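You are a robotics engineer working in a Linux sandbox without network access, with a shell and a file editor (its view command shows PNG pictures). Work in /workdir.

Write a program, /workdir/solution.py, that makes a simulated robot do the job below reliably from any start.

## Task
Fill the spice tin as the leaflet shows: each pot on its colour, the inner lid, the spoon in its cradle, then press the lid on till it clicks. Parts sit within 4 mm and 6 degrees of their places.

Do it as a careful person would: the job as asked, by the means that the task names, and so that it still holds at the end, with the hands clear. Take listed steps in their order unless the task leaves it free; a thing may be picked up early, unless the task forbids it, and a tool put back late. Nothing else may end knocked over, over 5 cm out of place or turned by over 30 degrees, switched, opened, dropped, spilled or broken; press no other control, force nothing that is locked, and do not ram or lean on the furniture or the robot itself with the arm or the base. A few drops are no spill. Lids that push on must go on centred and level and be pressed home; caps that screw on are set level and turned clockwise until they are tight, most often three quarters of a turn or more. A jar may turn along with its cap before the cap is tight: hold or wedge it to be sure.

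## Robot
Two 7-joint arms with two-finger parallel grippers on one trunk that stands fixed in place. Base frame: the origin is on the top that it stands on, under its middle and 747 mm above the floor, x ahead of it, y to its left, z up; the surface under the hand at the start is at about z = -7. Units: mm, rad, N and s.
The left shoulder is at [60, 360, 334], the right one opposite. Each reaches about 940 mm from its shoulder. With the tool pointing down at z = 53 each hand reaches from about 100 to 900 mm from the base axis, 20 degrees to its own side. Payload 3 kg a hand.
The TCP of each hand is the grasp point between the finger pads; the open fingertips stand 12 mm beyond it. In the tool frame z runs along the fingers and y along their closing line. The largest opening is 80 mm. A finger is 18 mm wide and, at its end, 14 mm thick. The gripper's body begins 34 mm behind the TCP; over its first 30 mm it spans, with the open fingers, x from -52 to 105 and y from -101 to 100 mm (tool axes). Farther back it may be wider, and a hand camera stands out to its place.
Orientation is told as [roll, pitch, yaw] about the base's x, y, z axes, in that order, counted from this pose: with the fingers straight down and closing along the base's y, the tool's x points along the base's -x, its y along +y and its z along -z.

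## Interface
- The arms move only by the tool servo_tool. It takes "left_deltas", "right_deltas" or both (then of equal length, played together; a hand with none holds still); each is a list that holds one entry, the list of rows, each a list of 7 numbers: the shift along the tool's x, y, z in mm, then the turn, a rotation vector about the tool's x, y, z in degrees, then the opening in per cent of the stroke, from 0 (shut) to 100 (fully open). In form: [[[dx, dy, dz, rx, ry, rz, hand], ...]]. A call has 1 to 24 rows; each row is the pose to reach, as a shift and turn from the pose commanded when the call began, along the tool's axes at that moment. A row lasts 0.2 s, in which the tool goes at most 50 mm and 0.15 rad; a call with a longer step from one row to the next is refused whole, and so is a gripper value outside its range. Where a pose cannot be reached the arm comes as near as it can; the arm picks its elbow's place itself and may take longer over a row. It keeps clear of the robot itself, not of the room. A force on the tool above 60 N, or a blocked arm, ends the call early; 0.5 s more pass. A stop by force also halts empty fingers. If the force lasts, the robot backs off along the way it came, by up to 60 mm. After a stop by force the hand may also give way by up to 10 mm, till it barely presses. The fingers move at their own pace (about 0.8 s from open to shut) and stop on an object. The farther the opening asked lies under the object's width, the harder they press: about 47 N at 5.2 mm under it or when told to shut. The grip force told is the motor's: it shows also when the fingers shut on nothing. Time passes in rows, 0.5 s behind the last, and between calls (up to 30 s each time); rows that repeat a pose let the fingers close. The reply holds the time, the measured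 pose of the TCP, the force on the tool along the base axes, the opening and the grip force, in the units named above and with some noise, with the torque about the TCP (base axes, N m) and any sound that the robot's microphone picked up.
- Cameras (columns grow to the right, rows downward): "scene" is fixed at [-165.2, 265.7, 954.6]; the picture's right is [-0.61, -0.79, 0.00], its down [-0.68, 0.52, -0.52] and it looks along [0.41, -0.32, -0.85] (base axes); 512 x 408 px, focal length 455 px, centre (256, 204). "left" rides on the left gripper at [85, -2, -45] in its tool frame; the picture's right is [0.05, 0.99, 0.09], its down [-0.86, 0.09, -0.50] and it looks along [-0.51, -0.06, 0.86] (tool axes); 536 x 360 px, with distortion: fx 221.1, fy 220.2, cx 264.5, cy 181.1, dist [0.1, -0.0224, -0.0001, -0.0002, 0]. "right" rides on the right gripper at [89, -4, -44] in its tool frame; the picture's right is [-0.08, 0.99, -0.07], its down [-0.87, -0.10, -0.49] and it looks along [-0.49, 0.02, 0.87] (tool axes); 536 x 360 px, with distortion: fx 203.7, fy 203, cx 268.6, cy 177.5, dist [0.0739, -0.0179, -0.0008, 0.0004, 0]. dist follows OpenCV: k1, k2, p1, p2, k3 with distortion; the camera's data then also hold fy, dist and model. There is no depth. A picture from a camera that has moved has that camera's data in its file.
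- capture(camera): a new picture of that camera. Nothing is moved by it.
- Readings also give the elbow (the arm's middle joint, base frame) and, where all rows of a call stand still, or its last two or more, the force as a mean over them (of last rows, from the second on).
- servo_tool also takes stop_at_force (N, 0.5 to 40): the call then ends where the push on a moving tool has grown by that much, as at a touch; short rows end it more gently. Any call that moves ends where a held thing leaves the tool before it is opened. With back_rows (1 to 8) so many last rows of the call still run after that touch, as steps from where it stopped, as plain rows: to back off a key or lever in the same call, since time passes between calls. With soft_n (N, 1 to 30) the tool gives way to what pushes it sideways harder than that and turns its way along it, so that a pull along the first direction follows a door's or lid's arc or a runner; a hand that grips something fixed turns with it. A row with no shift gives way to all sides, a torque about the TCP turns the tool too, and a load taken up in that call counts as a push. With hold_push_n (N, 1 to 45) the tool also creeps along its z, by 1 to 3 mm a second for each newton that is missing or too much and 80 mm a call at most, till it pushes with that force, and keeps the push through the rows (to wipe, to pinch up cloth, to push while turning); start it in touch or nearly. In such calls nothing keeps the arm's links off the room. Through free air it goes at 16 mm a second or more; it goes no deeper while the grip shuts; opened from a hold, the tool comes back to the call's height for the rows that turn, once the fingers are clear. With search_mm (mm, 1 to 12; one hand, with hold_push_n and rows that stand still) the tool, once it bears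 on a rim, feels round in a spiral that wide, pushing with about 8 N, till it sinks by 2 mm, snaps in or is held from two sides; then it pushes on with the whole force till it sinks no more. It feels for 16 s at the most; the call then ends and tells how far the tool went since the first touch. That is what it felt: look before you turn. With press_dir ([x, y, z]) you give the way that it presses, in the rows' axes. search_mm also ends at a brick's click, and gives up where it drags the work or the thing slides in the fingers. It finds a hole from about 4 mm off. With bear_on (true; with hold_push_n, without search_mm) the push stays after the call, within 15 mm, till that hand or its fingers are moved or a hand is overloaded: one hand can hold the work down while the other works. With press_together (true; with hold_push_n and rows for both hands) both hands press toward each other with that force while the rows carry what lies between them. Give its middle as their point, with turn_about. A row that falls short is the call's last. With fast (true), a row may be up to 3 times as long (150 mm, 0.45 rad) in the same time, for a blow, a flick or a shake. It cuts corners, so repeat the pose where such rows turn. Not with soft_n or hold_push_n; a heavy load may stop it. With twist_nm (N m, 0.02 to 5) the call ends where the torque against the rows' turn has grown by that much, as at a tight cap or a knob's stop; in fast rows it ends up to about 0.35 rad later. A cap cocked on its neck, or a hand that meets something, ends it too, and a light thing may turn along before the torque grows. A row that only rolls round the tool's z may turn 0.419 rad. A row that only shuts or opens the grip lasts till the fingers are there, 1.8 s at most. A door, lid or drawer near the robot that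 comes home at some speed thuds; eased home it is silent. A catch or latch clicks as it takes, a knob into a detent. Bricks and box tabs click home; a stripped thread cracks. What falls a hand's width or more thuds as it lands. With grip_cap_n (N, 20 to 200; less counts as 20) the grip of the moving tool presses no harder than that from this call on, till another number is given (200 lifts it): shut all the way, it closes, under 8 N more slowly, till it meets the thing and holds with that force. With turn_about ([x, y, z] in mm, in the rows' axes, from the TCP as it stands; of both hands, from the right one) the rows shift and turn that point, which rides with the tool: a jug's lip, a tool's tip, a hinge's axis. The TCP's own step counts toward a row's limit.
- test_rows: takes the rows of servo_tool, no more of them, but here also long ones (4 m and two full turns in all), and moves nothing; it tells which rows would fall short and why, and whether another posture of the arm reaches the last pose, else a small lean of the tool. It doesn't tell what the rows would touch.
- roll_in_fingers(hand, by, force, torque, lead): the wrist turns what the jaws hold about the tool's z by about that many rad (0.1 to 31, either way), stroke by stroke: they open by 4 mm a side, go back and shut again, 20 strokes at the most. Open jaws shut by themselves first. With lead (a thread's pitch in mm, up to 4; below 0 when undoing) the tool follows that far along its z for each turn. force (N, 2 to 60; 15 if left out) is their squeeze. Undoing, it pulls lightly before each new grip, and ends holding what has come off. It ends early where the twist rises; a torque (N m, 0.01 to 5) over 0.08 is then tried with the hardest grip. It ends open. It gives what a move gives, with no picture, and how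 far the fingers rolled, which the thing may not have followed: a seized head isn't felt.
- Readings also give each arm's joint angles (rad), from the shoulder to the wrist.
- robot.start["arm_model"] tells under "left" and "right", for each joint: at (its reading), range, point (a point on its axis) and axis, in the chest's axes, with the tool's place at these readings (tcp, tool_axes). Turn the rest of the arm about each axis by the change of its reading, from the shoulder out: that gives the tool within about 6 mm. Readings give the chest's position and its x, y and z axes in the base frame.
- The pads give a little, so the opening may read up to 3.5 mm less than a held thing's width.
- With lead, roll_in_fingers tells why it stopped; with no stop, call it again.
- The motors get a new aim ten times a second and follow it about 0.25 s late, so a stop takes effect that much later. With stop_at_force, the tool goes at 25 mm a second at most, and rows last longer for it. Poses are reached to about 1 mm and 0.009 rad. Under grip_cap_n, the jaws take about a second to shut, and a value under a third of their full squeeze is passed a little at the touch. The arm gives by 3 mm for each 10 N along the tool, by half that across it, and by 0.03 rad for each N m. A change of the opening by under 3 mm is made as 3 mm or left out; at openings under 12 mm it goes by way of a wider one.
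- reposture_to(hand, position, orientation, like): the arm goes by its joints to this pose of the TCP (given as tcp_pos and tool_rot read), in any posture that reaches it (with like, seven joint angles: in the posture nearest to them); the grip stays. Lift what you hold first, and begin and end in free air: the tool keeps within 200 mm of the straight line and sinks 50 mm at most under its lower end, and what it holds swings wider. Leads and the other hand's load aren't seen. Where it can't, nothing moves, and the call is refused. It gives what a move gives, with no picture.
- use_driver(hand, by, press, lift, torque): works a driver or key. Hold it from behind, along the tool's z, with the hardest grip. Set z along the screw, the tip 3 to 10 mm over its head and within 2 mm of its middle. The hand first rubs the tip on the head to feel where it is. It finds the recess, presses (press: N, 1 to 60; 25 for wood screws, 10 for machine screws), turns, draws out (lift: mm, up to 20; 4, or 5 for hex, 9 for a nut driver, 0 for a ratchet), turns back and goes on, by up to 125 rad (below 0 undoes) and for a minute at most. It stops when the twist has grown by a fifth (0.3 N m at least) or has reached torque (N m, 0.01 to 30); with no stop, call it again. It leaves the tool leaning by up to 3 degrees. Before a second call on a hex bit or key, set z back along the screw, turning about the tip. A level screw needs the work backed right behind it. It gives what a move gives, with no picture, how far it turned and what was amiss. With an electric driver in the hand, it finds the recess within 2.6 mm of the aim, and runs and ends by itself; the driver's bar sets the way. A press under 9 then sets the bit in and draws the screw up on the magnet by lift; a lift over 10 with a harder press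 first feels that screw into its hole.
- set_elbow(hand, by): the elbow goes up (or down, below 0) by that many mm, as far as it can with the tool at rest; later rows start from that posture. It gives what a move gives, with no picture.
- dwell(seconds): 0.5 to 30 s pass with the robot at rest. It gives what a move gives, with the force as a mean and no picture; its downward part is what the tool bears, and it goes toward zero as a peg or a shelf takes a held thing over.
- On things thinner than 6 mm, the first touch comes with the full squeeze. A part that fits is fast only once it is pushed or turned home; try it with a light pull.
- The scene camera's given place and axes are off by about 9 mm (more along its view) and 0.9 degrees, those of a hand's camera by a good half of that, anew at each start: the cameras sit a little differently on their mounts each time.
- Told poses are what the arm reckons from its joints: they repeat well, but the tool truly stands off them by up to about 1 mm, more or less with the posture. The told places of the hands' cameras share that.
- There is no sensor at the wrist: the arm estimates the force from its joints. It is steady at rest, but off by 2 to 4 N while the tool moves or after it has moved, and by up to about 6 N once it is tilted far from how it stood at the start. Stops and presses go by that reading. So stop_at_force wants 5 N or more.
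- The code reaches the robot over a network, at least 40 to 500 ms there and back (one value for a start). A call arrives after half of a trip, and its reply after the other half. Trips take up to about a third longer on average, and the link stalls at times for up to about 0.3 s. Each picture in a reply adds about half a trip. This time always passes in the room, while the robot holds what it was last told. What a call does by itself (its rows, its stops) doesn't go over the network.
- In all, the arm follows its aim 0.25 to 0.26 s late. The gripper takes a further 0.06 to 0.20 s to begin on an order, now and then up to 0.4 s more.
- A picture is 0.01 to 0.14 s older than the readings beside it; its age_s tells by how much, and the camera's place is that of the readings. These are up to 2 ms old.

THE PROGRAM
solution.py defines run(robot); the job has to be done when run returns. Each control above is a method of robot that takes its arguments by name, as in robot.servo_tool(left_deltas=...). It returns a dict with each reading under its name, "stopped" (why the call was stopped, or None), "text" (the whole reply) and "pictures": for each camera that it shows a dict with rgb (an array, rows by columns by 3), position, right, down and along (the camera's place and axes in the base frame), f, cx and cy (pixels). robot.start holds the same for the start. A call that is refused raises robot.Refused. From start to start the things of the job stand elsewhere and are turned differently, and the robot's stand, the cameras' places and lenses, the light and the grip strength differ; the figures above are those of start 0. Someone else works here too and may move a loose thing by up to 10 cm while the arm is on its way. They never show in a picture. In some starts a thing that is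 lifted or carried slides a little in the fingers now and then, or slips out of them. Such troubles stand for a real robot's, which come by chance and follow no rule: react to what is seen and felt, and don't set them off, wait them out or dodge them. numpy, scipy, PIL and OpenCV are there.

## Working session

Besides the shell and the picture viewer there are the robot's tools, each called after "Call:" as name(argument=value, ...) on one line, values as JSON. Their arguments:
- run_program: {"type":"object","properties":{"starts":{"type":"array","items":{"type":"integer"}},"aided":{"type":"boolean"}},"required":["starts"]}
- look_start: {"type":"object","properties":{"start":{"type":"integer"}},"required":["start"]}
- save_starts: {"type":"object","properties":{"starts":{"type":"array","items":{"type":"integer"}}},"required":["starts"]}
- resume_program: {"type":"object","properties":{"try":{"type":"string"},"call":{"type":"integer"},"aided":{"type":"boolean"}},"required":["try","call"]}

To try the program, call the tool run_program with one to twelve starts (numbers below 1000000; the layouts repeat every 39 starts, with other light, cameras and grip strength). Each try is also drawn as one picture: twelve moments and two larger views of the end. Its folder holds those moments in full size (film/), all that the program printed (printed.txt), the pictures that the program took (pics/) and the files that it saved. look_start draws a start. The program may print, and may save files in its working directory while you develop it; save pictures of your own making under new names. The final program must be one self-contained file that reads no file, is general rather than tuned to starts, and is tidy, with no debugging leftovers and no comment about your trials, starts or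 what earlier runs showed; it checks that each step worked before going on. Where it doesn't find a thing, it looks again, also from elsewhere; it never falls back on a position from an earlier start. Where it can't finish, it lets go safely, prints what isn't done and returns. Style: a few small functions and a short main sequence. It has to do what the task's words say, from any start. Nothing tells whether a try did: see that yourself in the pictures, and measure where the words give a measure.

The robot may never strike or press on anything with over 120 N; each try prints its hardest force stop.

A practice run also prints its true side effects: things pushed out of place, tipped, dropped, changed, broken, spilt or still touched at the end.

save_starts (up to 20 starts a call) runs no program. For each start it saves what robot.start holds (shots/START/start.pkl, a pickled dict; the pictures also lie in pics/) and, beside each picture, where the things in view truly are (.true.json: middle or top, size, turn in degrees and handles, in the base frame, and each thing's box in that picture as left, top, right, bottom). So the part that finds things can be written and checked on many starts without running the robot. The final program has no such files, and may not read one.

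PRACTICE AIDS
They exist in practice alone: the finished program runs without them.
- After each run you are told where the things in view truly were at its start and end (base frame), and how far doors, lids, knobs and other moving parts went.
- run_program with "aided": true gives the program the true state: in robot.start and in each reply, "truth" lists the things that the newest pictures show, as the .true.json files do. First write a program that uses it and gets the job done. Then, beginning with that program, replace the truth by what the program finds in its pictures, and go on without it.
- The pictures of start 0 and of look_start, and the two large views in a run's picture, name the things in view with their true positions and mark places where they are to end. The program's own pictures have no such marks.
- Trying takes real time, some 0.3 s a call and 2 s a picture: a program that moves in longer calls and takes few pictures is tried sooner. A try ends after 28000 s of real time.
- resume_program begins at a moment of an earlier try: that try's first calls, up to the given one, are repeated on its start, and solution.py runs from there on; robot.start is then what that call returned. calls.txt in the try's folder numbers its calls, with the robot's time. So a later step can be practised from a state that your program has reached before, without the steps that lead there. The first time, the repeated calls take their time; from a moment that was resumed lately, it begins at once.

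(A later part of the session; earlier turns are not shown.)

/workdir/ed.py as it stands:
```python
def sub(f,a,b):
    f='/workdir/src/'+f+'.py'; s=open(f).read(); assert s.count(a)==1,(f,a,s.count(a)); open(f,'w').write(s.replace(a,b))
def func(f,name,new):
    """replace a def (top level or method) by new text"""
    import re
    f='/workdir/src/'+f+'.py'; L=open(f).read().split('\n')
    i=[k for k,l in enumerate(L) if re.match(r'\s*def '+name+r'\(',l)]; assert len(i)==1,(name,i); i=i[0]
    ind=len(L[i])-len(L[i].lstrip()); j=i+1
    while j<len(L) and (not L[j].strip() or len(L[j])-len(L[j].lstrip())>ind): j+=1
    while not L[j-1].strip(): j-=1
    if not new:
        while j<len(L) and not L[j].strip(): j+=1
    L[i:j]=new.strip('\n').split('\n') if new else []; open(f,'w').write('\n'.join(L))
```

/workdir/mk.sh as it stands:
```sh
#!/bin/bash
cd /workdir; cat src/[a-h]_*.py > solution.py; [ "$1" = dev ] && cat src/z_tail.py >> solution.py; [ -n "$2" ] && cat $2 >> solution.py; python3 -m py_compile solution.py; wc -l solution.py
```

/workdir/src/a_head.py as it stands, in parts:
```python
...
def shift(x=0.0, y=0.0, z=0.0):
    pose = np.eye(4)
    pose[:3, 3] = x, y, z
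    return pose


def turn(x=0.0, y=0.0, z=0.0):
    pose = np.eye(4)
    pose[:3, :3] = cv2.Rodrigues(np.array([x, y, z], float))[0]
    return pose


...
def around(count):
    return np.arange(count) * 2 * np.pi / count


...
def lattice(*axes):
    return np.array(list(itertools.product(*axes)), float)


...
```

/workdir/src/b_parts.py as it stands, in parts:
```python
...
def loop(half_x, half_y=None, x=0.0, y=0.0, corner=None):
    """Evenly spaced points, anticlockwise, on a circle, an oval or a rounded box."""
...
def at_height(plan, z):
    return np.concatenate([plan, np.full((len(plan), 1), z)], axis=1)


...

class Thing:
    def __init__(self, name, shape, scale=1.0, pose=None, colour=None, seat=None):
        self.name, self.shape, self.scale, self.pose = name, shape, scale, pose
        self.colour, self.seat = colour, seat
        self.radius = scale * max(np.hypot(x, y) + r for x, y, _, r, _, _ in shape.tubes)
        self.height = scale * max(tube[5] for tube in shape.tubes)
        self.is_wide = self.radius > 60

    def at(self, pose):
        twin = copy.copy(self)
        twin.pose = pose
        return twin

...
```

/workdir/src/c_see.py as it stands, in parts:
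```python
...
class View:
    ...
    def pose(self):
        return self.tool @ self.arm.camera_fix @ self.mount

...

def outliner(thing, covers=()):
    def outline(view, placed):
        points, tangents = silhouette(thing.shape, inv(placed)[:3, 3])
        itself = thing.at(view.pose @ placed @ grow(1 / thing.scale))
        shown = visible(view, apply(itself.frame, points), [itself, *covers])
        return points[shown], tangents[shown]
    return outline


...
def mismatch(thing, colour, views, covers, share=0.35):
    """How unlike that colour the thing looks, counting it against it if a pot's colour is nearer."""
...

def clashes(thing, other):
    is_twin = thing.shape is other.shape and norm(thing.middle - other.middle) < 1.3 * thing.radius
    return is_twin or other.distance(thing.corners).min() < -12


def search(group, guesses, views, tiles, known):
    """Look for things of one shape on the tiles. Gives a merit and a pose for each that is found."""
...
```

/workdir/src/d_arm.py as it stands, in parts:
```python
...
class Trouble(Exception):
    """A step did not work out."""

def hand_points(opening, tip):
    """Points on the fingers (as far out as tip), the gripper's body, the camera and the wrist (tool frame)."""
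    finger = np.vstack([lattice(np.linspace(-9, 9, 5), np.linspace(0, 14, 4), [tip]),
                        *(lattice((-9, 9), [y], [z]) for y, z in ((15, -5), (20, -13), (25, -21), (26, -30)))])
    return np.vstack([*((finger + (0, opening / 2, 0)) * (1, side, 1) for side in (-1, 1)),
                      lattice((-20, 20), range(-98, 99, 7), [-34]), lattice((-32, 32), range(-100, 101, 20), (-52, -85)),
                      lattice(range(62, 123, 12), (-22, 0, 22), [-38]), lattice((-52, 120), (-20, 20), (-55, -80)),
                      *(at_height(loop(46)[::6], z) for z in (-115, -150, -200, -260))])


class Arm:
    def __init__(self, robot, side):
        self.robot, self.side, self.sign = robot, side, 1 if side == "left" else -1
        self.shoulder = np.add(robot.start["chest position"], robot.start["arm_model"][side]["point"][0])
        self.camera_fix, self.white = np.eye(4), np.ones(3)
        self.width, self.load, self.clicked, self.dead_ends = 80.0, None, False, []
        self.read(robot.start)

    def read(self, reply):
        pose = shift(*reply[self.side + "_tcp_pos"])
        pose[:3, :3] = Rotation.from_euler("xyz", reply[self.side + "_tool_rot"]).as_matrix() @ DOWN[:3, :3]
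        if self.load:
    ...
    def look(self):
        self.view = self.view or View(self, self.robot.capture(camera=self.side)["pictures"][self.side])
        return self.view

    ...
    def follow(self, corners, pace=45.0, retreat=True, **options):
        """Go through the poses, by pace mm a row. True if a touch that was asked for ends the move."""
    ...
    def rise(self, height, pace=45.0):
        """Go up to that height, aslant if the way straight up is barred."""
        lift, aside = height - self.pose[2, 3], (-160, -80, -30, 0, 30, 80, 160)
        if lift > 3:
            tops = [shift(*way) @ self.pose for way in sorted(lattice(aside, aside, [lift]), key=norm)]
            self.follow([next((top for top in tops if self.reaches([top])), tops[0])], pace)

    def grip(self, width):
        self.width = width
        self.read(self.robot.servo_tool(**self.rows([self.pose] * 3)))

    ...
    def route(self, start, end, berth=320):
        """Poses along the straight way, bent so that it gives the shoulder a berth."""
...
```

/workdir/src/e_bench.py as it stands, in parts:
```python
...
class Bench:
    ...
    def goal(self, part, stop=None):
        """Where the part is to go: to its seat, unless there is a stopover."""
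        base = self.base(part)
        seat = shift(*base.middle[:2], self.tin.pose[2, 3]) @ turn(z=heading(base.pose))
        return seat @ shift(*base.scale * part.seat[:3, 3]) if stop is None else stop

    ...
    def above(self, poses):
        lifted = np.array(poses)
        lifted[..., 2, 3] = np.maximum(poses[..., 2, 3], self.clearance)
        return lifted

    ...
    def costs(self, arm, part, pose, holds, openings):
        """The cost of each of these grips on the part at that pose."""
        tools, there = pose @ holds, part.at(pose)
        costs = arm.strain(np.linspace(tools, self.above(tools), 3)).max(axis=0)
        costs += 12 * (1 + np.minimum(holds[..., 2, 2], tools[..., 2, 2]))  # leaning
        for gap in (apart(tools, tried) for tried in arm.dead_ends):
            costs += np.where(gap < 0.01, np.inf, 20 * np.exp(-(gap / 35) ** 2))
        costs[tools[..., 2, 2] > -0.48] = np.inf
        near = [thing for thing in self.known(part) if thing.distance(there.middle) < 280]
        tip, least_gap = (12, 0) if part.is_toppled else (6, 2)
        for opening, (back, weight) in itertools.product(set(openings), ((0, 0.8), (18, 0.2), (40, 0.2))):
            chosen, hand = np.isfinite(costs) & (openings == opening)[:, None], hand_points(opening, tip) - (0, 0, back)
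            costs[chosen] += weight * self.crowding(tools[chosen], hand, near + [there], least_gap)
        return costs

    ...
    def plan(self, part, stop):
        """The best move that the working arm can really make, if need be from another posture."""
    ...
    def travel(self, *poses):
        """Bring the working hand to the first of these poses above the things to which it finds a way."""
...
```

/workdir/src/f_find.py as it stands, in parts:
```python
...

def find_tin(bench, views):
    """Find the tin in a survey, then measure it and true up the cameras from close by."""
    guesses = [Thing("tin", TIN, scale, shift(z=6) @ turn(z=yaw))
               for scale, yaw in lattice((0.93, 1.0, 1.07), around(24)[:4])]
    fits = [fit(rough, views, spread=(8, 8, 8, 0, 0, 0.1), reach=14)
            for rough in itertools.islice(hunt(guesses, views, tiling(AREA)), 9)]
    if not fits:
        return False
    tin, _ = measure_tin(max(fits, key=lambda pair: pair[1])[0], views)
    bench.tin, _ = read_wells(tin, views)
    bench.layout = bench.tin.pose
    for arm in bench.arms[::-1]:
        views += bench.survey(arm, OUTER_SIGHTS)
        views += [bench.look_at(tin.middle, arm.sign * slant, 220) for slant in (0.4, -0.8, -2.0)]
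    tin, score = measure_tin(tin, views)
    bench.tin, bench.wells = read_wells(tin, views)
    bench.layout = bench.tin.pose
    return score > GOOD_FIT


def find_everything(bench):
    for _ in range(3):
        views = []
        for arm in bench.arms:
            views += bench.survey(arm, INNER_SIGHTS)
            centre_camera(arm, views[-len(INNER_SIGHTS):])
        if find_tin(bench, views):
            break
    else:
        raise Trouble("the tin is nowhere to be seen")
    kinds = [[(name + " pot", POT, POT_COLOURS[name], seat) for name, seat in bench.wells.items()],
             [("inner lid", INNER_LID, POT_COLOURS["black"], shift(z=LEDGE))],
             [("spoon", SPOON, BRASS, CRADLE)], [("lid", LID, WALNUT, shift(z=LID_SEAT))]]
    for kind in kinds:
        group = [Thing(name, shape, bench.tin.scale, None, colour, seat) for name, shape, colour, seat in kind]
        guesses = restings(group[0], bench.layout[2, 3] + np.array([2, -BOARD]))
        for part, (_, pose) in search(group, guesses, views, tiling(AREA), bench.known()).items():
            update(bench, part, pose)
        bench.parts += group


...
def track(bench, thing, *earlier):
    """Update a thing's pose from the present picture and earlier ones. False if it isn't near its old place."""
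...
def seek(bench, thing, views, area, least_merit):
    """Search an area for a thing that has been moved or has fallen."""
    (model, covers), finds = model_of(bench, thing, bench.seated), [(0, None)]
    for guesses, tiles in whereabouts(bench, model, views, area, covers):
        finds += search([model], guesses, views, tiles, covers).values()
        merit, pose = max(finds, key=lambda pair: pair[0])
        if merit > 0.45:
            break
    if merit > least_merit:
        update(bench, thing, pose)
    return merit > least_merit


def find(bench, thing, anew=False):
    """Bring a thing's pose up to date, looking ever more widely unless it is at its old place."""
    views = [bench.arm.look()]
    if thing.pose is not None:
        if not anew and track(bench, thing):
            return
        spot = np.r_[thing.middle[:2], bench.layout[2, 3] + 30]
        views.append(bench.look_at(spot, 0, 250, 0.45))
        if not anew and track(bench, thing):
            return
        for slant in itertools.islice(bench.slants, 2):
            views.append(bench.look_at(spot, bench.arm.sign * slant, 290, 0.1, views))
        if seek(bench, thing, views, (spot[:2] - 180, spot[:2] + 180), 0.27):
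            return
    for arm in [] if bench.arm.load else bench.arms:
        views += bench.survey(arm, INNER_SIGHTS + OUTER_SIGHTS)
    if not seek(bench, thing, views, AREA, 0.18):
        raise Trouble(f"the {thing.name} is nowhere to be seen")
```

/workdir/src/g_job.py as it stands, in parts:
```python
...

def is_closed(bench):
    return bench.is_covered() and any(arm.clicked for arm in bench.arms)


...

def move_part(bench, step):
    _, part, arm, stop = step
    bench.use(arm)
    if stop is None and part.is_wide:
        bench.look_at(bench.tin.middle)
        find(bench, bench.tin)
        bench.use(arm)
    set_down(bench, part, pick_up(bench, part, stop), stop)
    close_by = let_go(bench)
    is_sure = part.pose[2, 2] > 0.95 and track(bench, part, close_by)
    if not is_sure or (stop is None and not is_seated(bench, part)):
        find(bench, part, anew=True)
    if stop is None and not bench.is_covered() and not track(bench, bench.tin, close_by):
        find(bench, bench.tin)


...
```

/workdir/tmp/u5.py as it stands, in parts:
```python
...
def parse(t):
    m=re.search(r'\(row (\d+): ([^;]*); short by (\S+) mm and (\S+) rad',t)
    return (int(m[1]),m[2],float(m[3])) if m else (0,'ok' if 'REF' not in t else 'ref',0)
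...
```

```bash
cd /workdir && awk 'length>120{print FILENAME":"FNR": "$0}' src/[a-h]_*.py | sed 's/^src.//'; python3 - <<'EOF'
import ast,re
src=''.join(open('/workdir/src/'+f).read() for f in sorted(__import__('os').listdir('/workdir/src')) if re.match('[a-h]_',f))
t=ast.parse(src); names=set()
for n in ast.walk(t):
    if isinstance(n,(ast.FunctionDef,ast.ClassDef)): names.add(n.name)
    if isinstance(n,ast.Name) and isinstance(n.ctx,ast.Store): names.add(n.id)
    if isinstance(n,ast.Attribute) and isinstance(n.ctx,ast.Store): names.add(n.attr)
    if isinstance(n,ast.alias): names.add(n.asname or n.name)
print('unused',[n for n in names if len(re.findall(r'\b'+n+r'\b',src))<2])
print('long',[(n.name,n.end_lineno-n.lineno) for n in ast.walk(t) if isinstance(n,ast.FunctionDef) and n.end_lineno-n.lineno>21])
EOF
```

```text
b_parts.py:165:     slants = [turn(tilt * np.cos(way), tilt * np.sin(way)) for tilt in tilts for way in around(int(1 + 24 * np.sin(tilt)))]
c_see.py:299:     gaps = np.array([mismatch(guess.at(shift(x, y) @ guess.pose), guess.colour, views, covers, 0.6) for x, y in centres])
d_arm.py:14:                       lattice((-20, 20), range(-98, 99, 7), [-34]), lattice((-32, 32), range(-100, 101, 20), (-52, -85)),
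e_bench.py:134:             there, onward = [*arm.route(arm.pose, over), move.take, over], arm.route(over, self.above(move.leave)) + play
g_job.py:100:     bears = arm.follow([shift(z=-6) @ bench.above(off_wall), shift(z=22) @ off_wall, shift(z=17) @ leave], stop_at_force=10)
unused []
long [('align', 29), ('hunt', 31), ('search', 23), ('pick_up', 24)]
```

```bash
cd /workdir && cat > tmp/e34.py <<'EOF'
from ed import *
sub('b_parts','''    slants = [turn(tilt * np.cos(way), tilt * np.sin(way)) for tilt in tilts for way in around(int(1 + 24 * np.sin(tilt)))]
''','''    slants = [turn(tilt * np.cos(way), tilt * np.sin(way))
              for tilt in tilts for way in around(int(1 + 24 * np.sin(tilt)))]
''')
sub('c_see','''    gaps = np.array([mismatch(guess.at(shift(x, y) @ guess.pose), guess.colour, views, covers, 0.6) for x, y in centres])
''','''    placed = [guess.at(shift(x, y) @ guess.pose) for x, y in centres]
    gaps = np.array([mismatch(one, guess.colour, views, covers, 0.6) for one in placed])
''')
func('d_arm','hand_points','''
def hand_points(opening, tip):
    """Points on the hand (tool frame), with the fingers counted as far out as tip."""
    finger = np.vstack([lattice(np.linspace(-9, 9, 5), np.linspace(0, 14, 4), [tip]),
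                        *(lattice((-9, 9), [y], [z]) for y, z in ((15, -5), (20, -13), (25, -21), (26, -30)))])
    fingers = [(finger + (0, opening / 2, 0)) * (1, side, 1) for side in (-1, 1)]
    body = [lattice((-20, 20), range(-98, 99, 7), [-34]), lattice((-32, 32), range(-100, 101, 20), (-52, -85))]
    camera = [lattice(range(62, 123, 12), (-22, 0, 22), [-38]), lattice((-52, 120), (-20, 20), (-55, -80))]
    wrist = [at_height(loop(46)[::6], z) for z in (-115, -150, -200, -260)]
    return np.vstack(fingers + body + camera + wrist)
''')
sub('e_bench','''            there, onward = [*arm.route(arm.pose, over), move.take, over], arm.route(over, self.above(move.leave)) + play
''','''            there = [*arm.route(arm.pose, over), move.take, over]
            onward = arm.route(over, self.above(move.leave)) + play
''')
sub('g_job','''    bears = arm.follow([shift(z=-6) @ bench.above(off_wall), shift(z=22) @ off_wall, shift(z=17) @ leave], stop_at_force=10)
''','''    way_in = [shift(z=-6) @ bench.above(off_wall), shift(z=22) @ off_wall, shift(z=17) @ leave]
    bears = arm.follow(way_in, stop_at_force=10)
''')
sub('f_find','''finding

def find_tin''','''finding

# The merit of a find that ends a search, and the least that counts near the old place and in a last, wide search.
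SURE_FIND, NEAR_FIND, WIDE_FIND = 0.45, 0.27, 0.18


def find_tin''')
sub('f_find','if merit > 0.45:','if merit > SURE_FIND:')
sub('f_find','+ 180), 0.27)','+ 180), NEAR_FIND)')
sub('f_find','AREA, 0.18)','AREA, WIDE_FIND)')
sub('f_find','def find_everything(bench):\n','def find_everything(bench):\n    """Survey the table for the tin and the parts. A part that isn\'t found is sought anew when its turn comes."""\n')
func('g_job','pick_up','''
def grasp(bench, part, stop):
    """Come down to the part, looking twice on the way, and shut the fingers on it. Returns the move and the grip."""
    arm = bench.arm
    bench.travel(bench.above(bench.plan(part, stop).take))
    if not track(bench, part):
        raise Trouble(f"the {part.name} has moved")
    from_above, move = arm.look(), bench.plan(part, stop)
    hold = inv(part.pose) @ move.take
    arm.dead_ends.append(move.take)  # until it has worked
    bench.travel(bench.above(move.take))
    if arm.follow([move.take @ shift(z=-32)], stop_at_force=12) or not track(bench, part, from_above):
        raise Trouble(f"the way to the {part.name} has changed")
    take = part.pose @ hold
    arm.follow([take @ shift(z=-24), take], pace=4, stop_at_force=9)
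    is_on_board = arm.pose[2, 3] < bench.layout[2, 3] + 15
    if norm((take - arm.pose)[:3, 3]) < 5 or is_on_board:
        arm.grip(0)
    if not 0.6 * move.width < arm.opening < move.width + 5:
        raise Trouble(f"the fingers missed the {part.name}")
    arm.dead_ends.pop()
    return move._replace(take=take)


def pick_up(bench, part, stop):
    """Take the part and lift it. Returns the tool pose that would leave it at its goal."""
    arm, move = bench.arm, grasp(bench, part, stop)
    short = shift(*(inv(arm.pose) @ move.take)[:3, 3] * (1, 0, 1))
    part.pose = arm.pose @ short @ inv(move.leave) @ bench.goal(part, stop)
    arm.load, bench.taken_at = part, arm.pose
    arm.follow([shift(z=12) @ arm.pose], pace=8)
    arm.rise(bench.clearance, pace=20)
    return move.leave
''')
sub('g_job','Returns the move and the grip.','Returns the move.')
sub('g_job','def move_part(bench, step):\n','def move_part(bench, step):\n    """Carry out a step, then see where the part and the tin are."""\n')
sub('d_arm','class Arm:\n','class Arm:\n    """One arm with its hand and camera."""\n\n')
sub('b_parts','class Thing:\n','class Thing:\n    """A shape with a size and a pose; a part also has a colour and a seat in the tin."""\n\n')
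sub('g_job','def is_closed(bench):\n','def is_closed(bench):\n    """Whether the lid is on the tin and its click was heard."""\n')
sub('c_see','def outliner(thing, covers=()):\n','def outliner(thing, covers=()):\n    """The outline function that align needs for a thing."""\n')
sub('c_see','def clashes(thing, other):\n','def clashes(thing, other):\n    """Whether two things can\'t both be where they seem to be."""\n')
EOF
PYTHONPATH=. python3 tmp/e34.py && ./mk.sh dev && awk 'length>120{print FILENAME":"FNR}' src/[a-h]_*.py; rm -rf src_bak30; cp -r src src_bak30; df -h /workdir | tail -1
```

```text
1370 solution.py
/dev/vda        252G  5.9G   76G   8% /
```

Call:
run_program(starts=[115,112,107,102,113,121,124,120,132,134,140,143], aided=true)

```text
start 115: the program ran to its end; ended at 676 s after 428 calls; force stops 0; side effects: none; picture: runs/030_start115/film.png
truly, at the start (base frame, mm): yellow spice pot middle [347.0, 346.0, 20.0], turned 7.0 degrees; red spice pot middle [324.0, 87.0, 31.0], turned -62.0 degrees; green spice pot middle [467.0, -43.0, 31.0], turned -180.0 degrees; black spice pot middle [191.0, 129.0, 31.0], turned -139.0 degrees; blue spice pot middle [221.0, 207.0, 31.0], turned -12.0 degrees; orange spice pot middle [424.0, 249.0, 31.0], turned 15.0 degrees; purple spice pot middle [357.0, 195.0, 31.0], turned -12.0 degrees; flat inner lid middle [438.0, -265.0, 13.0], turned -115.0 degrees; brass spice spoon middle [231.0, -272.0, 12.0], turned -66.0 degrees; spice tin lid middle [266.0, -545.0, 23.0], turned 152.0 degrees; leaflet middle [633.0, -206.0, 126.0], turned -83.0 degrees; steel spice tin middle [310.0, -66.0, 42.0], turned -84.0 degrees; white prep board middle [346.0, -138.0, 2.0], turned -84.0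 degrees
truly, at the end (base frame, mm): flat inner lid middle [309.0, -67.0, 75.0], turned -84.0 degrees; brass spice spoon middle [261.0, -71.0, 75.0], turned -84.0 degrees; spice tin lid middle [310.0, -67.0, 92.0], turned -166.0 degrees; steel spice tin middle [310.0, -67.0, 42.0], turned -84.0 degrees; white prep board middle [346.0, -138.0, 2.0], turned -84.0 degrees; wooden tasting tray middle [437.0, 843.0, 2.0], turned -83.0 degrees; leaflet middle [633.0, -206.0, 126.0], turned -83.0 degrees
Done: the tin is filled and its lid has clicked home.

start 112: the program ran to its end; ended at 525 s after 384 calls; force stops 0; side effects: none; picture: runs/030_start112/film.png
truly, at the start (base frame, mm): yellow spice pot middle [361.0, 738.0, 20.0], turned -2.0 degrees; red spice pot middle [395.0, 508.0, 32.0], turned -58.0 degrees; green spice pot middle [429.0, 587.0, 32.0], turned -162.0 degrees; black spice pot middle [237.0, 670.0, 32.0], turned 25.0 degrees; blue spice pot middle [542.0, 713.0, 20.0], turned -119.0 degrees; orange spice pot middle [342.0, 633.0, 32.0], turned 173.0 degrees; purple spice pot middle [244.0, 548.0, 32.0], turned -96.0 degrees; flat inner lid middle [439.0, 123.0, 15.0], turned -130.0 degrees; brass spice spoon middle [260.0, 143.0, 16.0], turned -92.0 degrees; spice tin lid middle [249.0, -120.0, 24.0], turned -37.0 degrees; leaflet middle [668.0, 259.0, 126.0], turned -92.0 degrees; steel spice tin middle [350.0, 342.0, 43.0], turned -92.0 degrees; white prep board middle [376.0, 264.0, 3.0], turned -92.0 degrees
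truly, at the end (base frame, mm): spice tin lid middle [352.0, 342.0, 92.0], turned -33.0 degrees; steel spice tin middle [352.0, 342.0, 43.0], turned -92.0 degrees; white prep board middle [376.0, 264.0, 3.0], turned -92.0 degrees; green t-shirt middle [417.0, -403.0, -4.0], its own corners (two of the hem, then the upper outer ends) [[259.0, -602.0, -5.0], [560.0, -613.0, -4.0], [651.0, -310.0, -4.0], [190.0, -293.0, -4.0]], the middle of its top edge [423.0, -223.0, -5.0], 100% lying open; leaflet middle [668.0, 259.0, 126.0], turned -92.0 degrees
Done: the tin is filled and its lid has clicked home.

start 107: the program ran to its end; ended at 681 s after 446 calls; force stops 0; side effects: none; picture: runs/030_start107/film.png
truly, at the start (base frame, mm): yellow spice pot middle [454.0, 589.0, 25.0], turned -71.0 degrees; red spice pot middle [476.0, 341.0, 36.0], turned -19.0 degrees; green spice pot middle [443.0, 470.0, 36.0], turned 102.0 degrees; black spice pot middle [351.0, 517.0, 36.0], turned 19.0 degrees; blue spice pot middle [445.0, 401.0, 36.0], turned -53.0 degrees; orange spice pot middle [173.0, 497.0, 31.0], turned -65.0 degrees; purple spice pot middle [228.0, 364.0, 36.0], turned -30.0 degrees; flat inner lid middle [430.0, -3.0, 19.0], turned 95.0 degrees; brass spice spoon middle [249.0, -7.0, 20.0], turned -90.0 degrees; spice tin lid middle [278.0, -184.0, 32.0], turned 139.0 degrees; leaflet middle [644.0, 93.0, 131.0], turned -90.0 degrees; white prep board middle [362.0, 115.0, 7.0], turned -90.0 degrees; steel spice tin middle [332.0, 190.0, 47.0], turned -90.0 degrees
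truly, at the end (base frame, mm): spice tin lid middle [332.0, 190.0, 96.0], turned 135.0 degrees; steel spice tin middle [332.0, 190.0, 47.0], turned -90.0 degrees; white prep board middle [362.0, 115.0, 7.0], turned -90.0 degrees; green t-shirt middle [425.0, -551.0, 0.0], its own corners (two of the hem, then the upper outer ends) [[274.0, -755.0, 0.0], [575.0, -756.0, 1.0], [655.0, -450.0, 1.0], [195.0, -449.0, 1.0]], the middle of its top edge [425.0, -370.0, 0.0], 100% lying open; leaflet middle [644.0, 93.0, 131.0], turned -90.0 degrees
Done: the tin is filled and its lid has clicked home.

start 102: the program ran to its end; ended at 560 s after 369 calls; force stops 1, the hardest at 61 N; side effects: none; picture: runs/030_start102/film.png
truly, at the start (base frame, mm): yellow spice pot middle [428.0, 699.0, 18.0], turned -122.0 degrees; red spice pot middle [482.0, 584.0, 29.0], turned 19.0 degrees; green spice pot middle [177.0, 597.0, 29.0], turned 6.0 degrees; black spice pot middle [483.0, 451.0, 29.0], turned 63.0 degrees; blue spice pot middle [384.0, 572.0, 29.0], turned -177.0 degrees; orange spice pot middle [188.0, 483.0, 29.0], turned 170.0 degrees; purple spice pot middle [479.0, 326.0, 29.0], turned 120.0 degrees; flat inner lid middle [431.0, 118.0, 13.0], turned 69.0 degrees; spice tin lid middle [300.0, -173.0, 25.0], turned -178.0 degrees; leaflet middle [640.0, 241.0, 126.0], turned -88.0 degrees; steel spice tin middle [323.0, 306.0, 39.0], turned -88.0 degrees; white prep board middle [355.0, 229.0, 2.0], turned -88.0 degrees
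truly, at the end (base frame, mm): spice tin lid middle [323.0, 306.0, 85.0], turned -152.0 degrees; steel spice tin middle [323.0, 306.0, 39.0], turned -88.0 degrees; white prep board middle [355.0, 229.0, 2.0], turned -88.0 degrees; green t-shirt middle [447.0, -433.0, -5.0], its own corners (two of the hem, then the upper outer ends) [[305.0, -643.0, -5.0], [606.0, -631.0, -4.0], [673.0, -322.0, -4.0], [213.0, -341.0, -4.0]], the middle of its top edge [440.0, -253.0, -5.0], 100% lying open; leaflet middle [640.0, 241.0, 126.0], turned -88.0 degrees
Done: the tin is filled and its lid has clicked home.

start 113: the program ran to its end; ended at 677 s after 432 calls; force stops 0; side effects: none; picture: runs/030_start113/film.png
truly, at the start (base frame, mm): yellow spice pot middle [429.0, 369.0, 34.0], turned -5.0 degrees; red spice pot middle [135.0, 506.0, 29.0], turned 70.0 degrees; green spice pot middle [329.0, 748.0, 23.0], turned 133.0 degrees; black spice pot middle [293.0, 612.0, 34.0], turned -57.0 degrees; blue spice pot middle [175.0, 651.0, 34.0], turned 174.0 degrees; orange spice pot middle [358.0, 543.0, 34.0], turned -36.0 degrees; purple spice pot middle [439.0, 630.0, 34.0], turned -146.0 degrees; flat inner lid middle [398.0, 135.0, 18.0], turned -168.0 degrees; spice tin lid middle [211.0, -100.0, 27.0], turned 109.0 degrees; leaflet middle [609.0, 294.0, 130.0], turned -87.0 degrees; white prep board middle [325.0, 274.0, 7.0], turned -89.0 degrees
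truly, at the end (base frame, mm): spice tin lid middle [297.0, 349.0, 90.0], turned 124.0 degrees; steel spice tin middle [297.0, 349.0, 44.0], turned -89.0 degrees; white prep board middle [325.0, 274.0, 7.0], turned -89.0 degrees; green t-shirt middle [403.0, -390.0, 0.0], its own corners (two of the hem, then the upper outer ends) [[256.0, -597.0, -1.0], [557.0, -591.0, 0.0], [631.0, -284.0, 1.0], [171.0, -293.0, 1.0]], the middle of its top edge [399.0, -209.0, -1.0], 100% lying open; leaflet middle [609.0, 294.0, 130.0], turned -87.0 degrees
Done: the tin is filled and its lid has clicked home.

start 121: the program ran to its end; ended at 721 s after 419 calls; force stops 0; side effects: none; picture: runs/030_start121/film.png
truly, at the start (base frame, mm): yellow spice pot middle [346.0, 306.0, 20.0], turned 33.0 degrees; red spice pot middle [209.0, 146.0, 31.0], turned -100.0 degrees; green spice pot middle [450.0, 294.0, 20.0], turned -6.0 degrees; black spice pot middle [294.0, 197.0, 31.0], turned 114.0 degrees; blue spice pot middle [527.0, 176.0, 31.0], turned 56.0 degrees; orange spice pot middle [343.0, 131.0, 31.0], turned 105.0 degrees; purple spice pot middle [401.0, 202.0, 31.0], turned -11.0 degrees; flat inner lid middle [399.0, -309.0, 12.0], turned -47.0 degrees; brass spice spoon middle [210.0, -290.0, 13.0], turned -95.0 degrees; spice tin lid middle [189.0, -564.0, 23.0], turned -178.0 degrees; leaflet middle [619.0, -202.0, 124.0], turned -95.0 degrees; steel spice tin middle [312.0, -98.0, 42.0], turned -95.0 degrees
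truly, at the end (base frame, mm): flat inner lid middle [311.0, -98.0, 77.0], turned -95.0 degrees; brass spice spoon middle [259.0, -94.0, 78.0], turned -95.0 degrees; spice tin lid middle [311.0, -97.0, 95.0], turned -112.0 degrees; steel spice tin middle [311.0, -97.0, 42.0], turned -95.0 degrees; white prep board middle [335.0, -177.0, 0.0], turned -95.0 degrees; leaflet middle [619.0, -202.0, 124.0], turned -95.0 degrees; wooden tasting tray middle [646.0, 818.0, 0.0], turned -97.0 degrees; white spoon middle [636.0, 809.0, 0.0], turned -82.0 degrees
Done: the tin is filled and its lid has clicked home.

start 124: the program ran to its end; ended at 702 s after 452 calls; force stops 0; side effects: none; picture: runs/030_start124/film.png
truly, at the start (base frame, mm): yellow spice pot middle [207.0, 209.0, 34.0], turned 124.0 degrees; red spice pot middle [361.0, 97.0, 34.0], turned 25.0 degrees; green spice pot middle [312.0, 288.0, 22.0], turned 147.0 degrees; black spice pot middle [474.0, 60.0, 34.0], turned 138.0 degrees; blue spice pot middle [439.0, -83.0, 34.0], turned -58.0 degrees; orange spice pot middle [215.0, 101.0, 34.0], turned 14.0 degrees; purple spice pot middle [461.0, 287.0, 22.0], turned 40.0 degrees; flat inner lid middle [353.0, -307.0, 16.0], turned 127.0 degrees; brass spice spoon middle [194.0, -290.0, 17.0], turned -94.0 degrees; spice tin lid middle [223.0, -594.0, 27.0], turned 134.0 degrees; leaflet middle [593.0, -197.0, 127.0], turned -94.0 degrees; steel spice tin middle [287.0, -102.0, 45.0], turned -94.0 degrees; white prep board middle [309.0, -177.0, 4.0], turned -94.0 degrees
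truly, at the end (base frame, mm): red spice pot middle [346.0, -73.0, 38.0], turned 22.0 degrees; blue spice pot middle [226.0, -130.0, 38.0], turned -35.0 degrees; orange spice pot middle [282.0, -168.0, 38.0], turned 31.0 degrees; purple spice pot middle [287.0, -102.0, 38.0], turned 31.0 degrees; flat inner lid middle [287.0, -102.0, 78.0], turned -94.0 degrees; brass spice spoon middle [194.0, -290.0, 17.0], turned -94.0 degrees; spice tin lid middle [223.0, -594.0, 27.0], turned 134.0 degrees; white prep board middle [309.0, -177.0, 4.0], turned -94.0 degrees; steel spice tin middle [287.0, -102.0, 45.0], turned -94.0 degrees; leaflet middle [593.0, -197.0, 127.0], turned -94.0 degrees; white spoon middle [567.0, 808.0, 4.0], turned -75.0 degrees; wooden tasting tray middle [576.0, 818.0, 4.0], turned -90.0 degrees; blue ramekin middle [671.0, 813.0, 19.0], turned -94.0 degrees
Stopped: the spoon is not in place (the spoon is out of reach). Not put in: spoon, lid.

start 120: the program ran to its end; ended at 677 s after 458 calls; force stops 0; side effects: none; picture: runs/030_start120/film.png
truly, at the start (base frame, mm): yellow spice pot middle [402.0, 720.0, 32.0], turned -82.0 degrees; red spice pot middle [455.0, 568.0, 32.0], turned -105.0 degrees; green spice pot middle [474.0, 467.0, 32.0], turned 22.0 degrees; black spice pot middle [346.0, 606.0, 32.0], turned -68.0 degrees; blue spice pot middle [467.0, 673.0, 32.0], turned 105.0 degrees; orange spice pot middle [146.0, 639.0, 27.0], turned 149.0 degrees; purple spice pot middle [189.0, 554.0, 32.0], turned -19.0 degrees; flat inner lid middle [432.0, 186.0, 14.0], turned 64.0 degrees; brass spice spoon middle [250.0, 178.0, 15.0], turned -86.0 degrees; spice tin lid middle [247.0, -93.0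, 24.0], turned -43.0 degrees; leaflet middle [632.0, 327.0, 126.0], turned -86.0 degrees; steel spice tin middle [316.0, 383.0, 43.0], turned -86.0 degrees; white prep board middle [348.0, 308.0, 2.0], turned -86.0 degrees
truly, at the end (base frame, mm): spice tin lid middle [316.0, 383.0, 95.0], turned 16.0 degrees; steel spice tin middle [316.0, 383.0, 43.0], turned -86.0 degrees; white prep board middle [348.0, 308.0, 2.0], turned -86.0 degrees; green t-shirt middle [457.0, -351.0, -4.0], its own corners (two of the hem, then the upper outer ends) [[320.0, -565.0, -5.0], [620.0, -546.0, -4.0], [680.0, -235.0, -4.0], [220.0, -265.0, -4.0]], the middle of its top edge [445.0, -171.0, -5.0], 100% lying open; leaflet middle [632.0, 327.0, 126.0], turned -86.0 degrees
Done: the tin is filled and its lid has clicked home.

start 132: the program ran to its end; ended at 636 s after 387 calls; force stops 0; side effects: none; picture: runs/030_start132/film.png
truly, at the start (base frame, mm): yellow spice pot middle [314.0, 676.0, 31.0], turned -59.0 degrees; red spice pot middle [454.0, 524.0, 36.0], turned -167.0 degrees; green spice pot middle [443.0, 378.0, 36.0], turned 171.0 degrees; black spice pot middle [400.0, 716.0, 25.0], turned 39.0 degrees; blue spice pot middle [269.0, 466.0, 36.0], turned 22.0 degrees; orange spice pot middle [229.0, 600.0, 36.0], turned -87.0 degrees; purple spice pot middle [335.0, 490.0, 36.0], turned -173.0 degrees; flat inner lid middle [430.0, 138.0, 19.0], turned -171.0 degrees; brass spice spoon middle [227.0, 121.0, 20.0], turned -88.0 degrees; spice tin lid middle [211.0, -103.0, 29.0], turned -44.0 degrees; leaflet middle [620.0, 240.0, 131.0], turned -87.0 degrees; steel spice tin middle [302.0, 319.0, 47.0], turned -88.0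 degrees; white prep board middle [335.0, 246.0, 7.0], turned -88.0 degrees
truly, at the end (base frame, mm): spice tin lid middle [303.0, 318.0, 97.0], turned -38.0 degrees; steel spice tin middle [303.0, 318.0, 47.0], turned -88.0 degrees; white prep board middle [335.0, 246.0, 7.0], turned -88.0 degrees; green t-shirt middle [426.0, -416.0, 0.0], its own corners (two of the hem, then the upper outer ends) [[284.0, -627.0, 0.0], [585.0, -615.0, 1.0], [652.0, -305.0, 1.0], [192.0, -324.0, 1.0]], the middle of its top edge [419.0, -236.0, 0.0], 100% lying open; leaflet middle [620.0, 240.0, 131.0], turned -87.0 degrees
Done: the tin is filled and its lid has clicked home.

start 134: the program ran to its end; ended at 653 s after 503 calls; force stops 0; side effects: none; picture: runs/030_start134/film.png
truly, at the start (base frame, mm): yellow spice pot middle [462.0, 321.0, 21.0], turned -79.0 degrees; red spice pot middle [251.0, 79.0, 33.0], turned -76.0 degrees; green spice pot middle [453.0, 46.0, 33.0], turned 87.0 degrees; black spice pot middle [345.0, 150.0, 33.0], turned -139.0 degrees; blue spice pot middle [456.0, 132.0, 33.0], turned 136.0 degrees; orange spice pot middle [392.0, 198.0, 33.0], turned 178.0 degrees; purple spice pot middle [221.0, 266.0, 33.0], turned 14.0 degrees; flat inner lid middle [412.0, -262.0, 17.0], turned 81.0 degrees; brass spice spoon middle [235.0, -268.0, 19.0], turned -92.0 degrees; spice tin lid middle [283.0, -502.0, 29.0], turned 86.0 degrees; leaflet middle [627.0, -181.0, 129.0], turned -92.0 degrees; white prep board middle [349.0, -145.0, 6.0], turned -92.0 degrees; steel spice tin middle [323.0, -66.0, 43.0], turned -92.0 degrees
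truly, at the end (base frame, mm): red spice pot middle [377.0, -38.0, 37.0], turned -97.0 degrees; green spice pot middle [326.0, -6.0, 37.0], turned 88.0 degrees; black spice pot middle [274.0, -33.0, 37.0], turned -138.0 degrees; orange spice pot middle [322.0, -125.0, 37.0], turned 172.0 degrees; purple spice pot middle [324.0, -66.0, 37.0], turned 10.0 degrees; flat inner lid middle [326.0, -66.0, 73.0], turned -95.0 degrees; brass spice spoon middle [281.0, -61.0, 74.0], turned -95.0 degrees; spice tin lid middle [324.0, -66.0, 89.0], turned 138.0 degrees; steel spice tin middle [324.0, -66.0, 43.0], turned -92.0 degrees; white prep board middle [349.0, -145.0, 6.0], turned -92.0 degrees; wooden tasting tray middle [591.0, 793.0, 7.0], turned -88.0 degrees; white spoon middle [581.0, 783.0, 7.0], turned -73.0 degrees; leaflet middle [627.0, -181.0, 129.0], turned -92.0 degrees; blue ramekin middle [687.0, 858.0, 23.0], turned -92.0 degrees
Done: the tin is filled and its lid has clicked home.

start 140: the program ran to its end; ended at 584 s after 399 calls; force stops 0; side effects: none; picture: runs/030_start140/film.png
truly, at the start (base frame, mm): yellow spice pot middle [374.0, 296.0, 32.0], turned 52.0 degrees; red spice pot middle [101.0, 230.0, 32.0], turned -29.0 degrees; green spice pot middle [219.0, 127.0, 32.0], turned -147.0 degrees; black spice pot middle [259.0, 310.0, 26.0], turned 71.0 degrees; blue spice pot middle [335.0, 149.0, 32.0], turned -57.0 degrees; orange spice pot middle [200.0, 251.0, 32.0], turned 70.0 degrees; purple spice pot middle [408.0, 30.0, 32.0], turned 129.0 degrees; flat inner lid middle [378.0, -258.0, 15.0], turned -121.0 degrees; brass spice spoon middle [200.0, -255.0, 17.0], turned -84.0 degrees; spice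 tin lid middle [271.0, -553.0, 26.0], turned 163.0 degrees; leaflet middle [573.0, -116.0, 128.0], turned -86.0 degrees; white prep board middle [294.0, -123.0, 4.0], turned -84.0 degrees; steel spice tin middle [259.0, -52.0, 41.0], turned -84.0 degrees
truly, at the end (base frame, mm): flat inner lid middle [259.0, -52.0, 72.0], turned -85.0 degrees; brass spice spoon middle [215.0, -55.0, 72.0], turned -82.0 degrees; spice tin lid middle [259.0, -52.0, 87.0], turned -130.0 degrees; steel spice tin middle [259.0, -52.0, 41.0], turned -84.0 degrees; white prep board middle [294.0, -123.0, 4.0], turned -84.0 degrees; leaflet middle [573.0, -116.0, 128.0], turned -86.0 degrees; white spoon middle [398.0, 857.0, 5.0], turned -69.0 degrees; wooden tasting tray middle [407.0, 868.0, 5.0], turned -84.0 degrees; blue ramekin middle [489.0, 917.0, 22.0], turned -84.0 degrees
Done: the tin is filled and its lid has clicked home.

start 143: the program ran to its end; ended at 839 s after 498 calls; force stops 0; side effects: none; picture: runs/030_start143/film.png
truly, at the start (base frame, mm): yellow spice pot middle [248.0, 263.0, 35.0], turned 151.0 degrees; green spice pot middle [404.0, 247.0, 35.0], turned -119.0 degrees; black spice pot middle [188.0, 226.0, 35.0], turned -166.0 degrees; blue spice pot middle [370.0, 331.0, 23.0], turned -174.0 degrees; orange spice pot middle [435.0, 3.0, 35.0], turned 3.0 degrees; purple spice pot middle [270.0, 95.0, 35.0], turned 62.0 degrees; flat inner lid middle [442.0, -259.0, 17.0], turned 89.0 degrees; brass spice spoon middle [249.0, -275.0, 19.0], turned -84.0 degrees; spice tin lid middle [282.0, -541.0, 27.0], turned 4.0 degrees; leaflet middle [628.0, -110.0, 129.0], turned -84.0 degrees; steel spice tin middle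 [309.0, -69.0, 45.0], turned -84.0 degrees; white prep board middle [345.0, -141.0, 6.0], turned -84.0 degrees
truly, at the end (base frame, mm): flat inner lid middle [308.0, -70.0, 78.0], turned -85.0 degrees; brass spice spoon middle [260.0, -71.0, 79.0], turned -85.0 degrees; spice tin lid middle [307.0, -70.0, 95.0], turned 35.0 degrees; steel spice tin middle [307.0, -70.0, 45.0], turned -84.0 degrees; white prep board middle [345.0, -141.0, 6.0], turned -84.0 degrees; wooden tasting tray middle [448.0, 830.0, 6.0], turned -70.0 degrees; leaflet middle [628.0, -110.0, 129.0], turned -84.0 degrees
Done: the tin is filled and its lid has clicked home.
```

```bash
cd /workdir; ./lg.py 030 | sed -E 's/[0-9]+ (pur|red|yel|ora|gre|blu|bla|inn): [LR] \| //g' | cut -c1-800; python3 tmp/fin.py 030 | cut -c1-120
```

```text
== 030_start102
 s0.941/sc0.84 s0.939/sc0.86 | 331 bla: L =1.0/2.2 | 432 spo: L {#61 spoon held ok sc0.56 mm-1.00 e4.2 dt1} | 482 lid: L (heard: snap) !!526.3 left arm stopped: stopped in row 7 (left hand): force on tool passed its limit at 61 N (readings are fro!! <SEEK #75 T lid e0 tilt0/0> END 560.0 cpu 73.5
== 030_start107
 s1.012/sc0.84 s1.010/sc0.75 | 242 ora: left STOPOVER ora [353.6 430. 10. ] c38 {#35 orange ok sc0.86 mm0.12 e1.0 dt3} L | 489 spo: L SLIP <SEEK #70 T spoon e1 tilt0/0> L !!549.8 fingers missed spoon!! <SEEK #77 T spoon e1 tilt0/0> L =2.0/0.2
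625 lid: L (heard: snap) END 680.5 cpu 89.9
== 030_start112
 s1.020/sc0.82 s1.019/sc0.81 | 200 ora: L SLIP <SEEK #35 T orange e1 tilt0/0> L | 422 spo: L dz3.5 | 468 lid: L (heard: snap) =2.2/0.0 END 525.0 cpu 79.4
== 030_start113
 s0.951/sc0.79 s0.950/sc0.81 | 149 red: left STOPOVER red [230.2 587.5 8.6] c45 L | 392 bla: L - !!398.4 black pot has moved!! <SEEK #54 T black e0 tilt0/0> L {#62 orange ok sc0.69 mm0.19 e0.6 dt3} =1.4/3.3 {#62 green ok sc0.46 mm0.34 e0.5 dt4} =0.8/4.3
506 spo: left STOPOVER spo [390.1 590.5 8.6] c40 {#71 spoon held ok sc0.40 mm-1.00 e0.7 dt0} L {#76 spoon held ok sc0.56 mm-1.00 e3.2 dt0}
613 lid: L (heard: snap) =2.5/0.0 =1.8/0.0 END 676.6 cpu 80.4
== 030_start115
 s1.025/sc0.82 s1.024/sc0.86 | 193 yel: L {#28 yellow ok sc0.47 mm0.25 e63.1 dt0} !!213.7 fingers missed yellow pot!! <SEEK #33 T yellow e2 tilt0/0> L
492 spo: left STOPOVER spo [382.9 183.8 3.5] c36 {#68 spoon ok sc0.76 mm0.14 e2.7 dt5} {#69 spoon ok sc0.69 mm0.16 e2.7 dt5} {#70 spoon held LOST sc0.39 mm-1.00 e3.6 dt6} dz2.5 L dz2.7
602 lid: R (heard: snap) END 675.6 cpu 87.5
== 030_start120
 s1.058/sc0.87 s1.060/sc0.80 | 410 inn: L t51 !!460.0 left arm stopped: out of reach!! <SEEK #60 T inner e0 tilt0/0> - L | 555 spo: L | 610 lid: L (heard: snap) END 677.1 cpu 75.6
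== 030_start121
 s1.085/sc0.85 s1.085/sc0.84 | 475 spo: left STOPOVER spo [432.9 132.5 1.5] c35 {#61 spoon ok sc0.42 mm0.23 e0.7 dt0} !!497.2 left arm can't move spoon!! <SEEK #65 T spoon e0 tilt0/0> left STOPOVER spo [432.9 132.5 1.5] c35 L dz3.5
643 lid: R (heard: snap) END 720.5 cpu 111.
== 030_start124
 s1.045/sc0.87 s1.044/sc0.82 | 212 ora: R SLIP <SEEK #37 T orange e0 tilt90/90> right STOPOVER ora [328.7 126.1 23.1] c32 SLIP <SEEK #43 T orange e1 tilt0/0> R
470 spo: !!470.0 spoon is out of reach!! <SEEK #76 T spoon e0 tilt0/0> !!491.2 spoon is out of reach!! <SEEK #80 T spoon e2 tilt4/0> !!511.9 spoon is out of reach!! <SEEK #84 T spoon e0 tilt0/0> !!538.9 spoon is out of reach!! <SEEK #88 T spoon e2 tilt4/0> !!564.0 spoon is out of reach!! <SEEK #92 T spoon e3 tilt4/0> !!593.7 spoon is out of reach!! <SEEK #96 T spoon e0 tilt0/0> !!616.9 spoon is out of reach!! <SEEK #100 T spoon e2 tilt4/0> !!637.6 spoon is out of reach!! <SEEK #104 T spoon e2 tilt4/0> !!664.3 spoon is out of reach!! <SEEK #108 T spoon e2 tilt4/0> !!689.1 spoon is out of reach!! !!689.1 spoon is not in place (spoon is out of reach)!! END 702.1 cpu 196.
== 030_start132
 s1.016/sc0.84 s1.017/sc0.87 | 463 spo: L dz4.2 | 517 lid: L SLIP <SEEK #73 T lid e2 tilt3/5> - L (heard: snap) END 636.2 cpu 79.5
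== 030_start134
 s0.937/sc0.78 s0.936/sc0.79 | 274 blu: R SLIP <SEEK #47 T blue e1 tilt0/0> R SLIP <SEEK #53 T blue e0 tilt0/0> R | 456 spo: R NOT4.5/2.6 <SEEK #80 T spoon e0 tilt0/0> NOT3.2/1.7 R {#83 tin LOST sc0.38 mm-1.00 e0.6 dt0} {#83 tin LOST sc0.38 mm-1.00 e0.6 dt0} {#90 spoon ok sc0.57 mm0.07 e1.3 dt5} NOT3.8/5.1
551 spo: <SEEK #94 T spoon e1 tilt3/0> NOT3.7/3.7 R | 598 lid: R (heard: snap) END 653.1 cpu 104.
== 030_start140
 s0.940/sc0.81 s0.941/sc0.80 | 234 ora: R - !!245.5 way to orange pot has changed!! <SEEK #38 T orange e2 tilt0/0> R dz1.7 | 450 spo: L {#68 spoon ok sc0.44 mm0.20 e1.1 dt0} dz3.9 =0.7/2.4 =1.2/2.6 | 508 lid: R (heard: snap) END 583.9 cpu 79.9
== 030_start143
 s1.010/sc0.81 s1.008/sc0.86 | 157 red: R SLIP <SEEK #27 T red e13 tilt90/90> right STOPOVER red [408.6 102.2 36.6] c90 {#28 red LOST sc0.37 mm-1.00 e12.7 dt0} !!247.0 red pot has moved!! <SEEK #32 T red e1 tilt90/90> right STOPOVER red [219.1 153. 24.8] c45 <SEEK #40 T red e0 tilt0/0> R
387 yel: R SLIP <SEEK #51 T yellow e1 tilt0/0> R | 686 spo: L {#86 spoon ok sc0.48 mm0.11 e1.7 dt5} {#88 spoon held ok sc0.56 mm-1.00 e2.6 dt4} JAM5.3 {#89 spoon held ok sc0.54 mm-1.00 e2.4 dt3} dz4.3 =1.9/1.1 =2.5/1.1
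759 lid: R JAM6.5 (heard: snap) END 839.1 cpu 173.
start102 0.0 0.5 1.4 0.7 0.5 1.1 0.7 inner 1.0/0/t0 spoon [-0.6  0.1] vs tin [0.4 0. ]/0/t0
start107 1.4 2.0 1.9 1.1 0.0 1.1 0.5 inner 0.0/1/t0 spoon [0.2 0.5] vs tin [1.  0.5]/-1/t0
start112 1.0 0.5 1.1 0.3 0.6 0.3 0.3 inner 1.4/0/t0 spoon [-1.3 -0.2] vs tin [-0.3 -1.1]/-1/t0
start113 0.0 1.1 1.2 0.6 1.2 0.4 1.4 inner 2.0/1/t0 spoon [0.5 1.6] vs tin [ 1.2 -0.4]/-1/t0
start115 0.0 1.3 1.6 0.5 1.3 0.8 1.5 inner 1.0/0/t0 spoon [-1.  1.] vs tin [-1.1  0. ]/0/t0
start120 0.0 0.3 0.8 1.4 0.7 1.5 0.5 inner 0.0/0/t0 spoon [ 0.4 -0.3] vs tin [ 0.4 -0.3]/-1/t0
start121 1.0 0.5 0.6 0.7 1.1 0.6 0.7 inner 1.0/0/t0 spoon [ 0.5 -0.1] vs tin [1.5 0. ]/0/t0
start124 0.0 0.4 0.1 0.5 0.6 0.1 1.8 inner 0.0/0/t0 spoon [194.  -29.6] vs tin [194.  -29.6]/0/t0
start132 1.0 0.9 1.1 1.6 0.9 0.3 0.7 inner 1.0/0/t0 spoon [ 0.3 -0.2] vs tin [ 1.3 -0.3]/-1/t0
start134 0.0 0.3 0.6 0.6 0.7 1.6 1.1 inner 2.0/-3/t0 spoon [-1.1 -0.3] vs tin [-3.5  1.8]/0/t0
start140 0.0 1.4 1.5 0.7 0.7 0.9 0.7 inner 0.0/-1/t0 spoon [-0.8  1.1] vs tin [-1.6  1.1]/3/t0
start143 1.0 0.6 0.6 0.9 0.8 1.7 0.9 inner 1.0/-1/t0 spoon [-3.2  0.5] vs tin [-3.9  1.5]/0/t0
```

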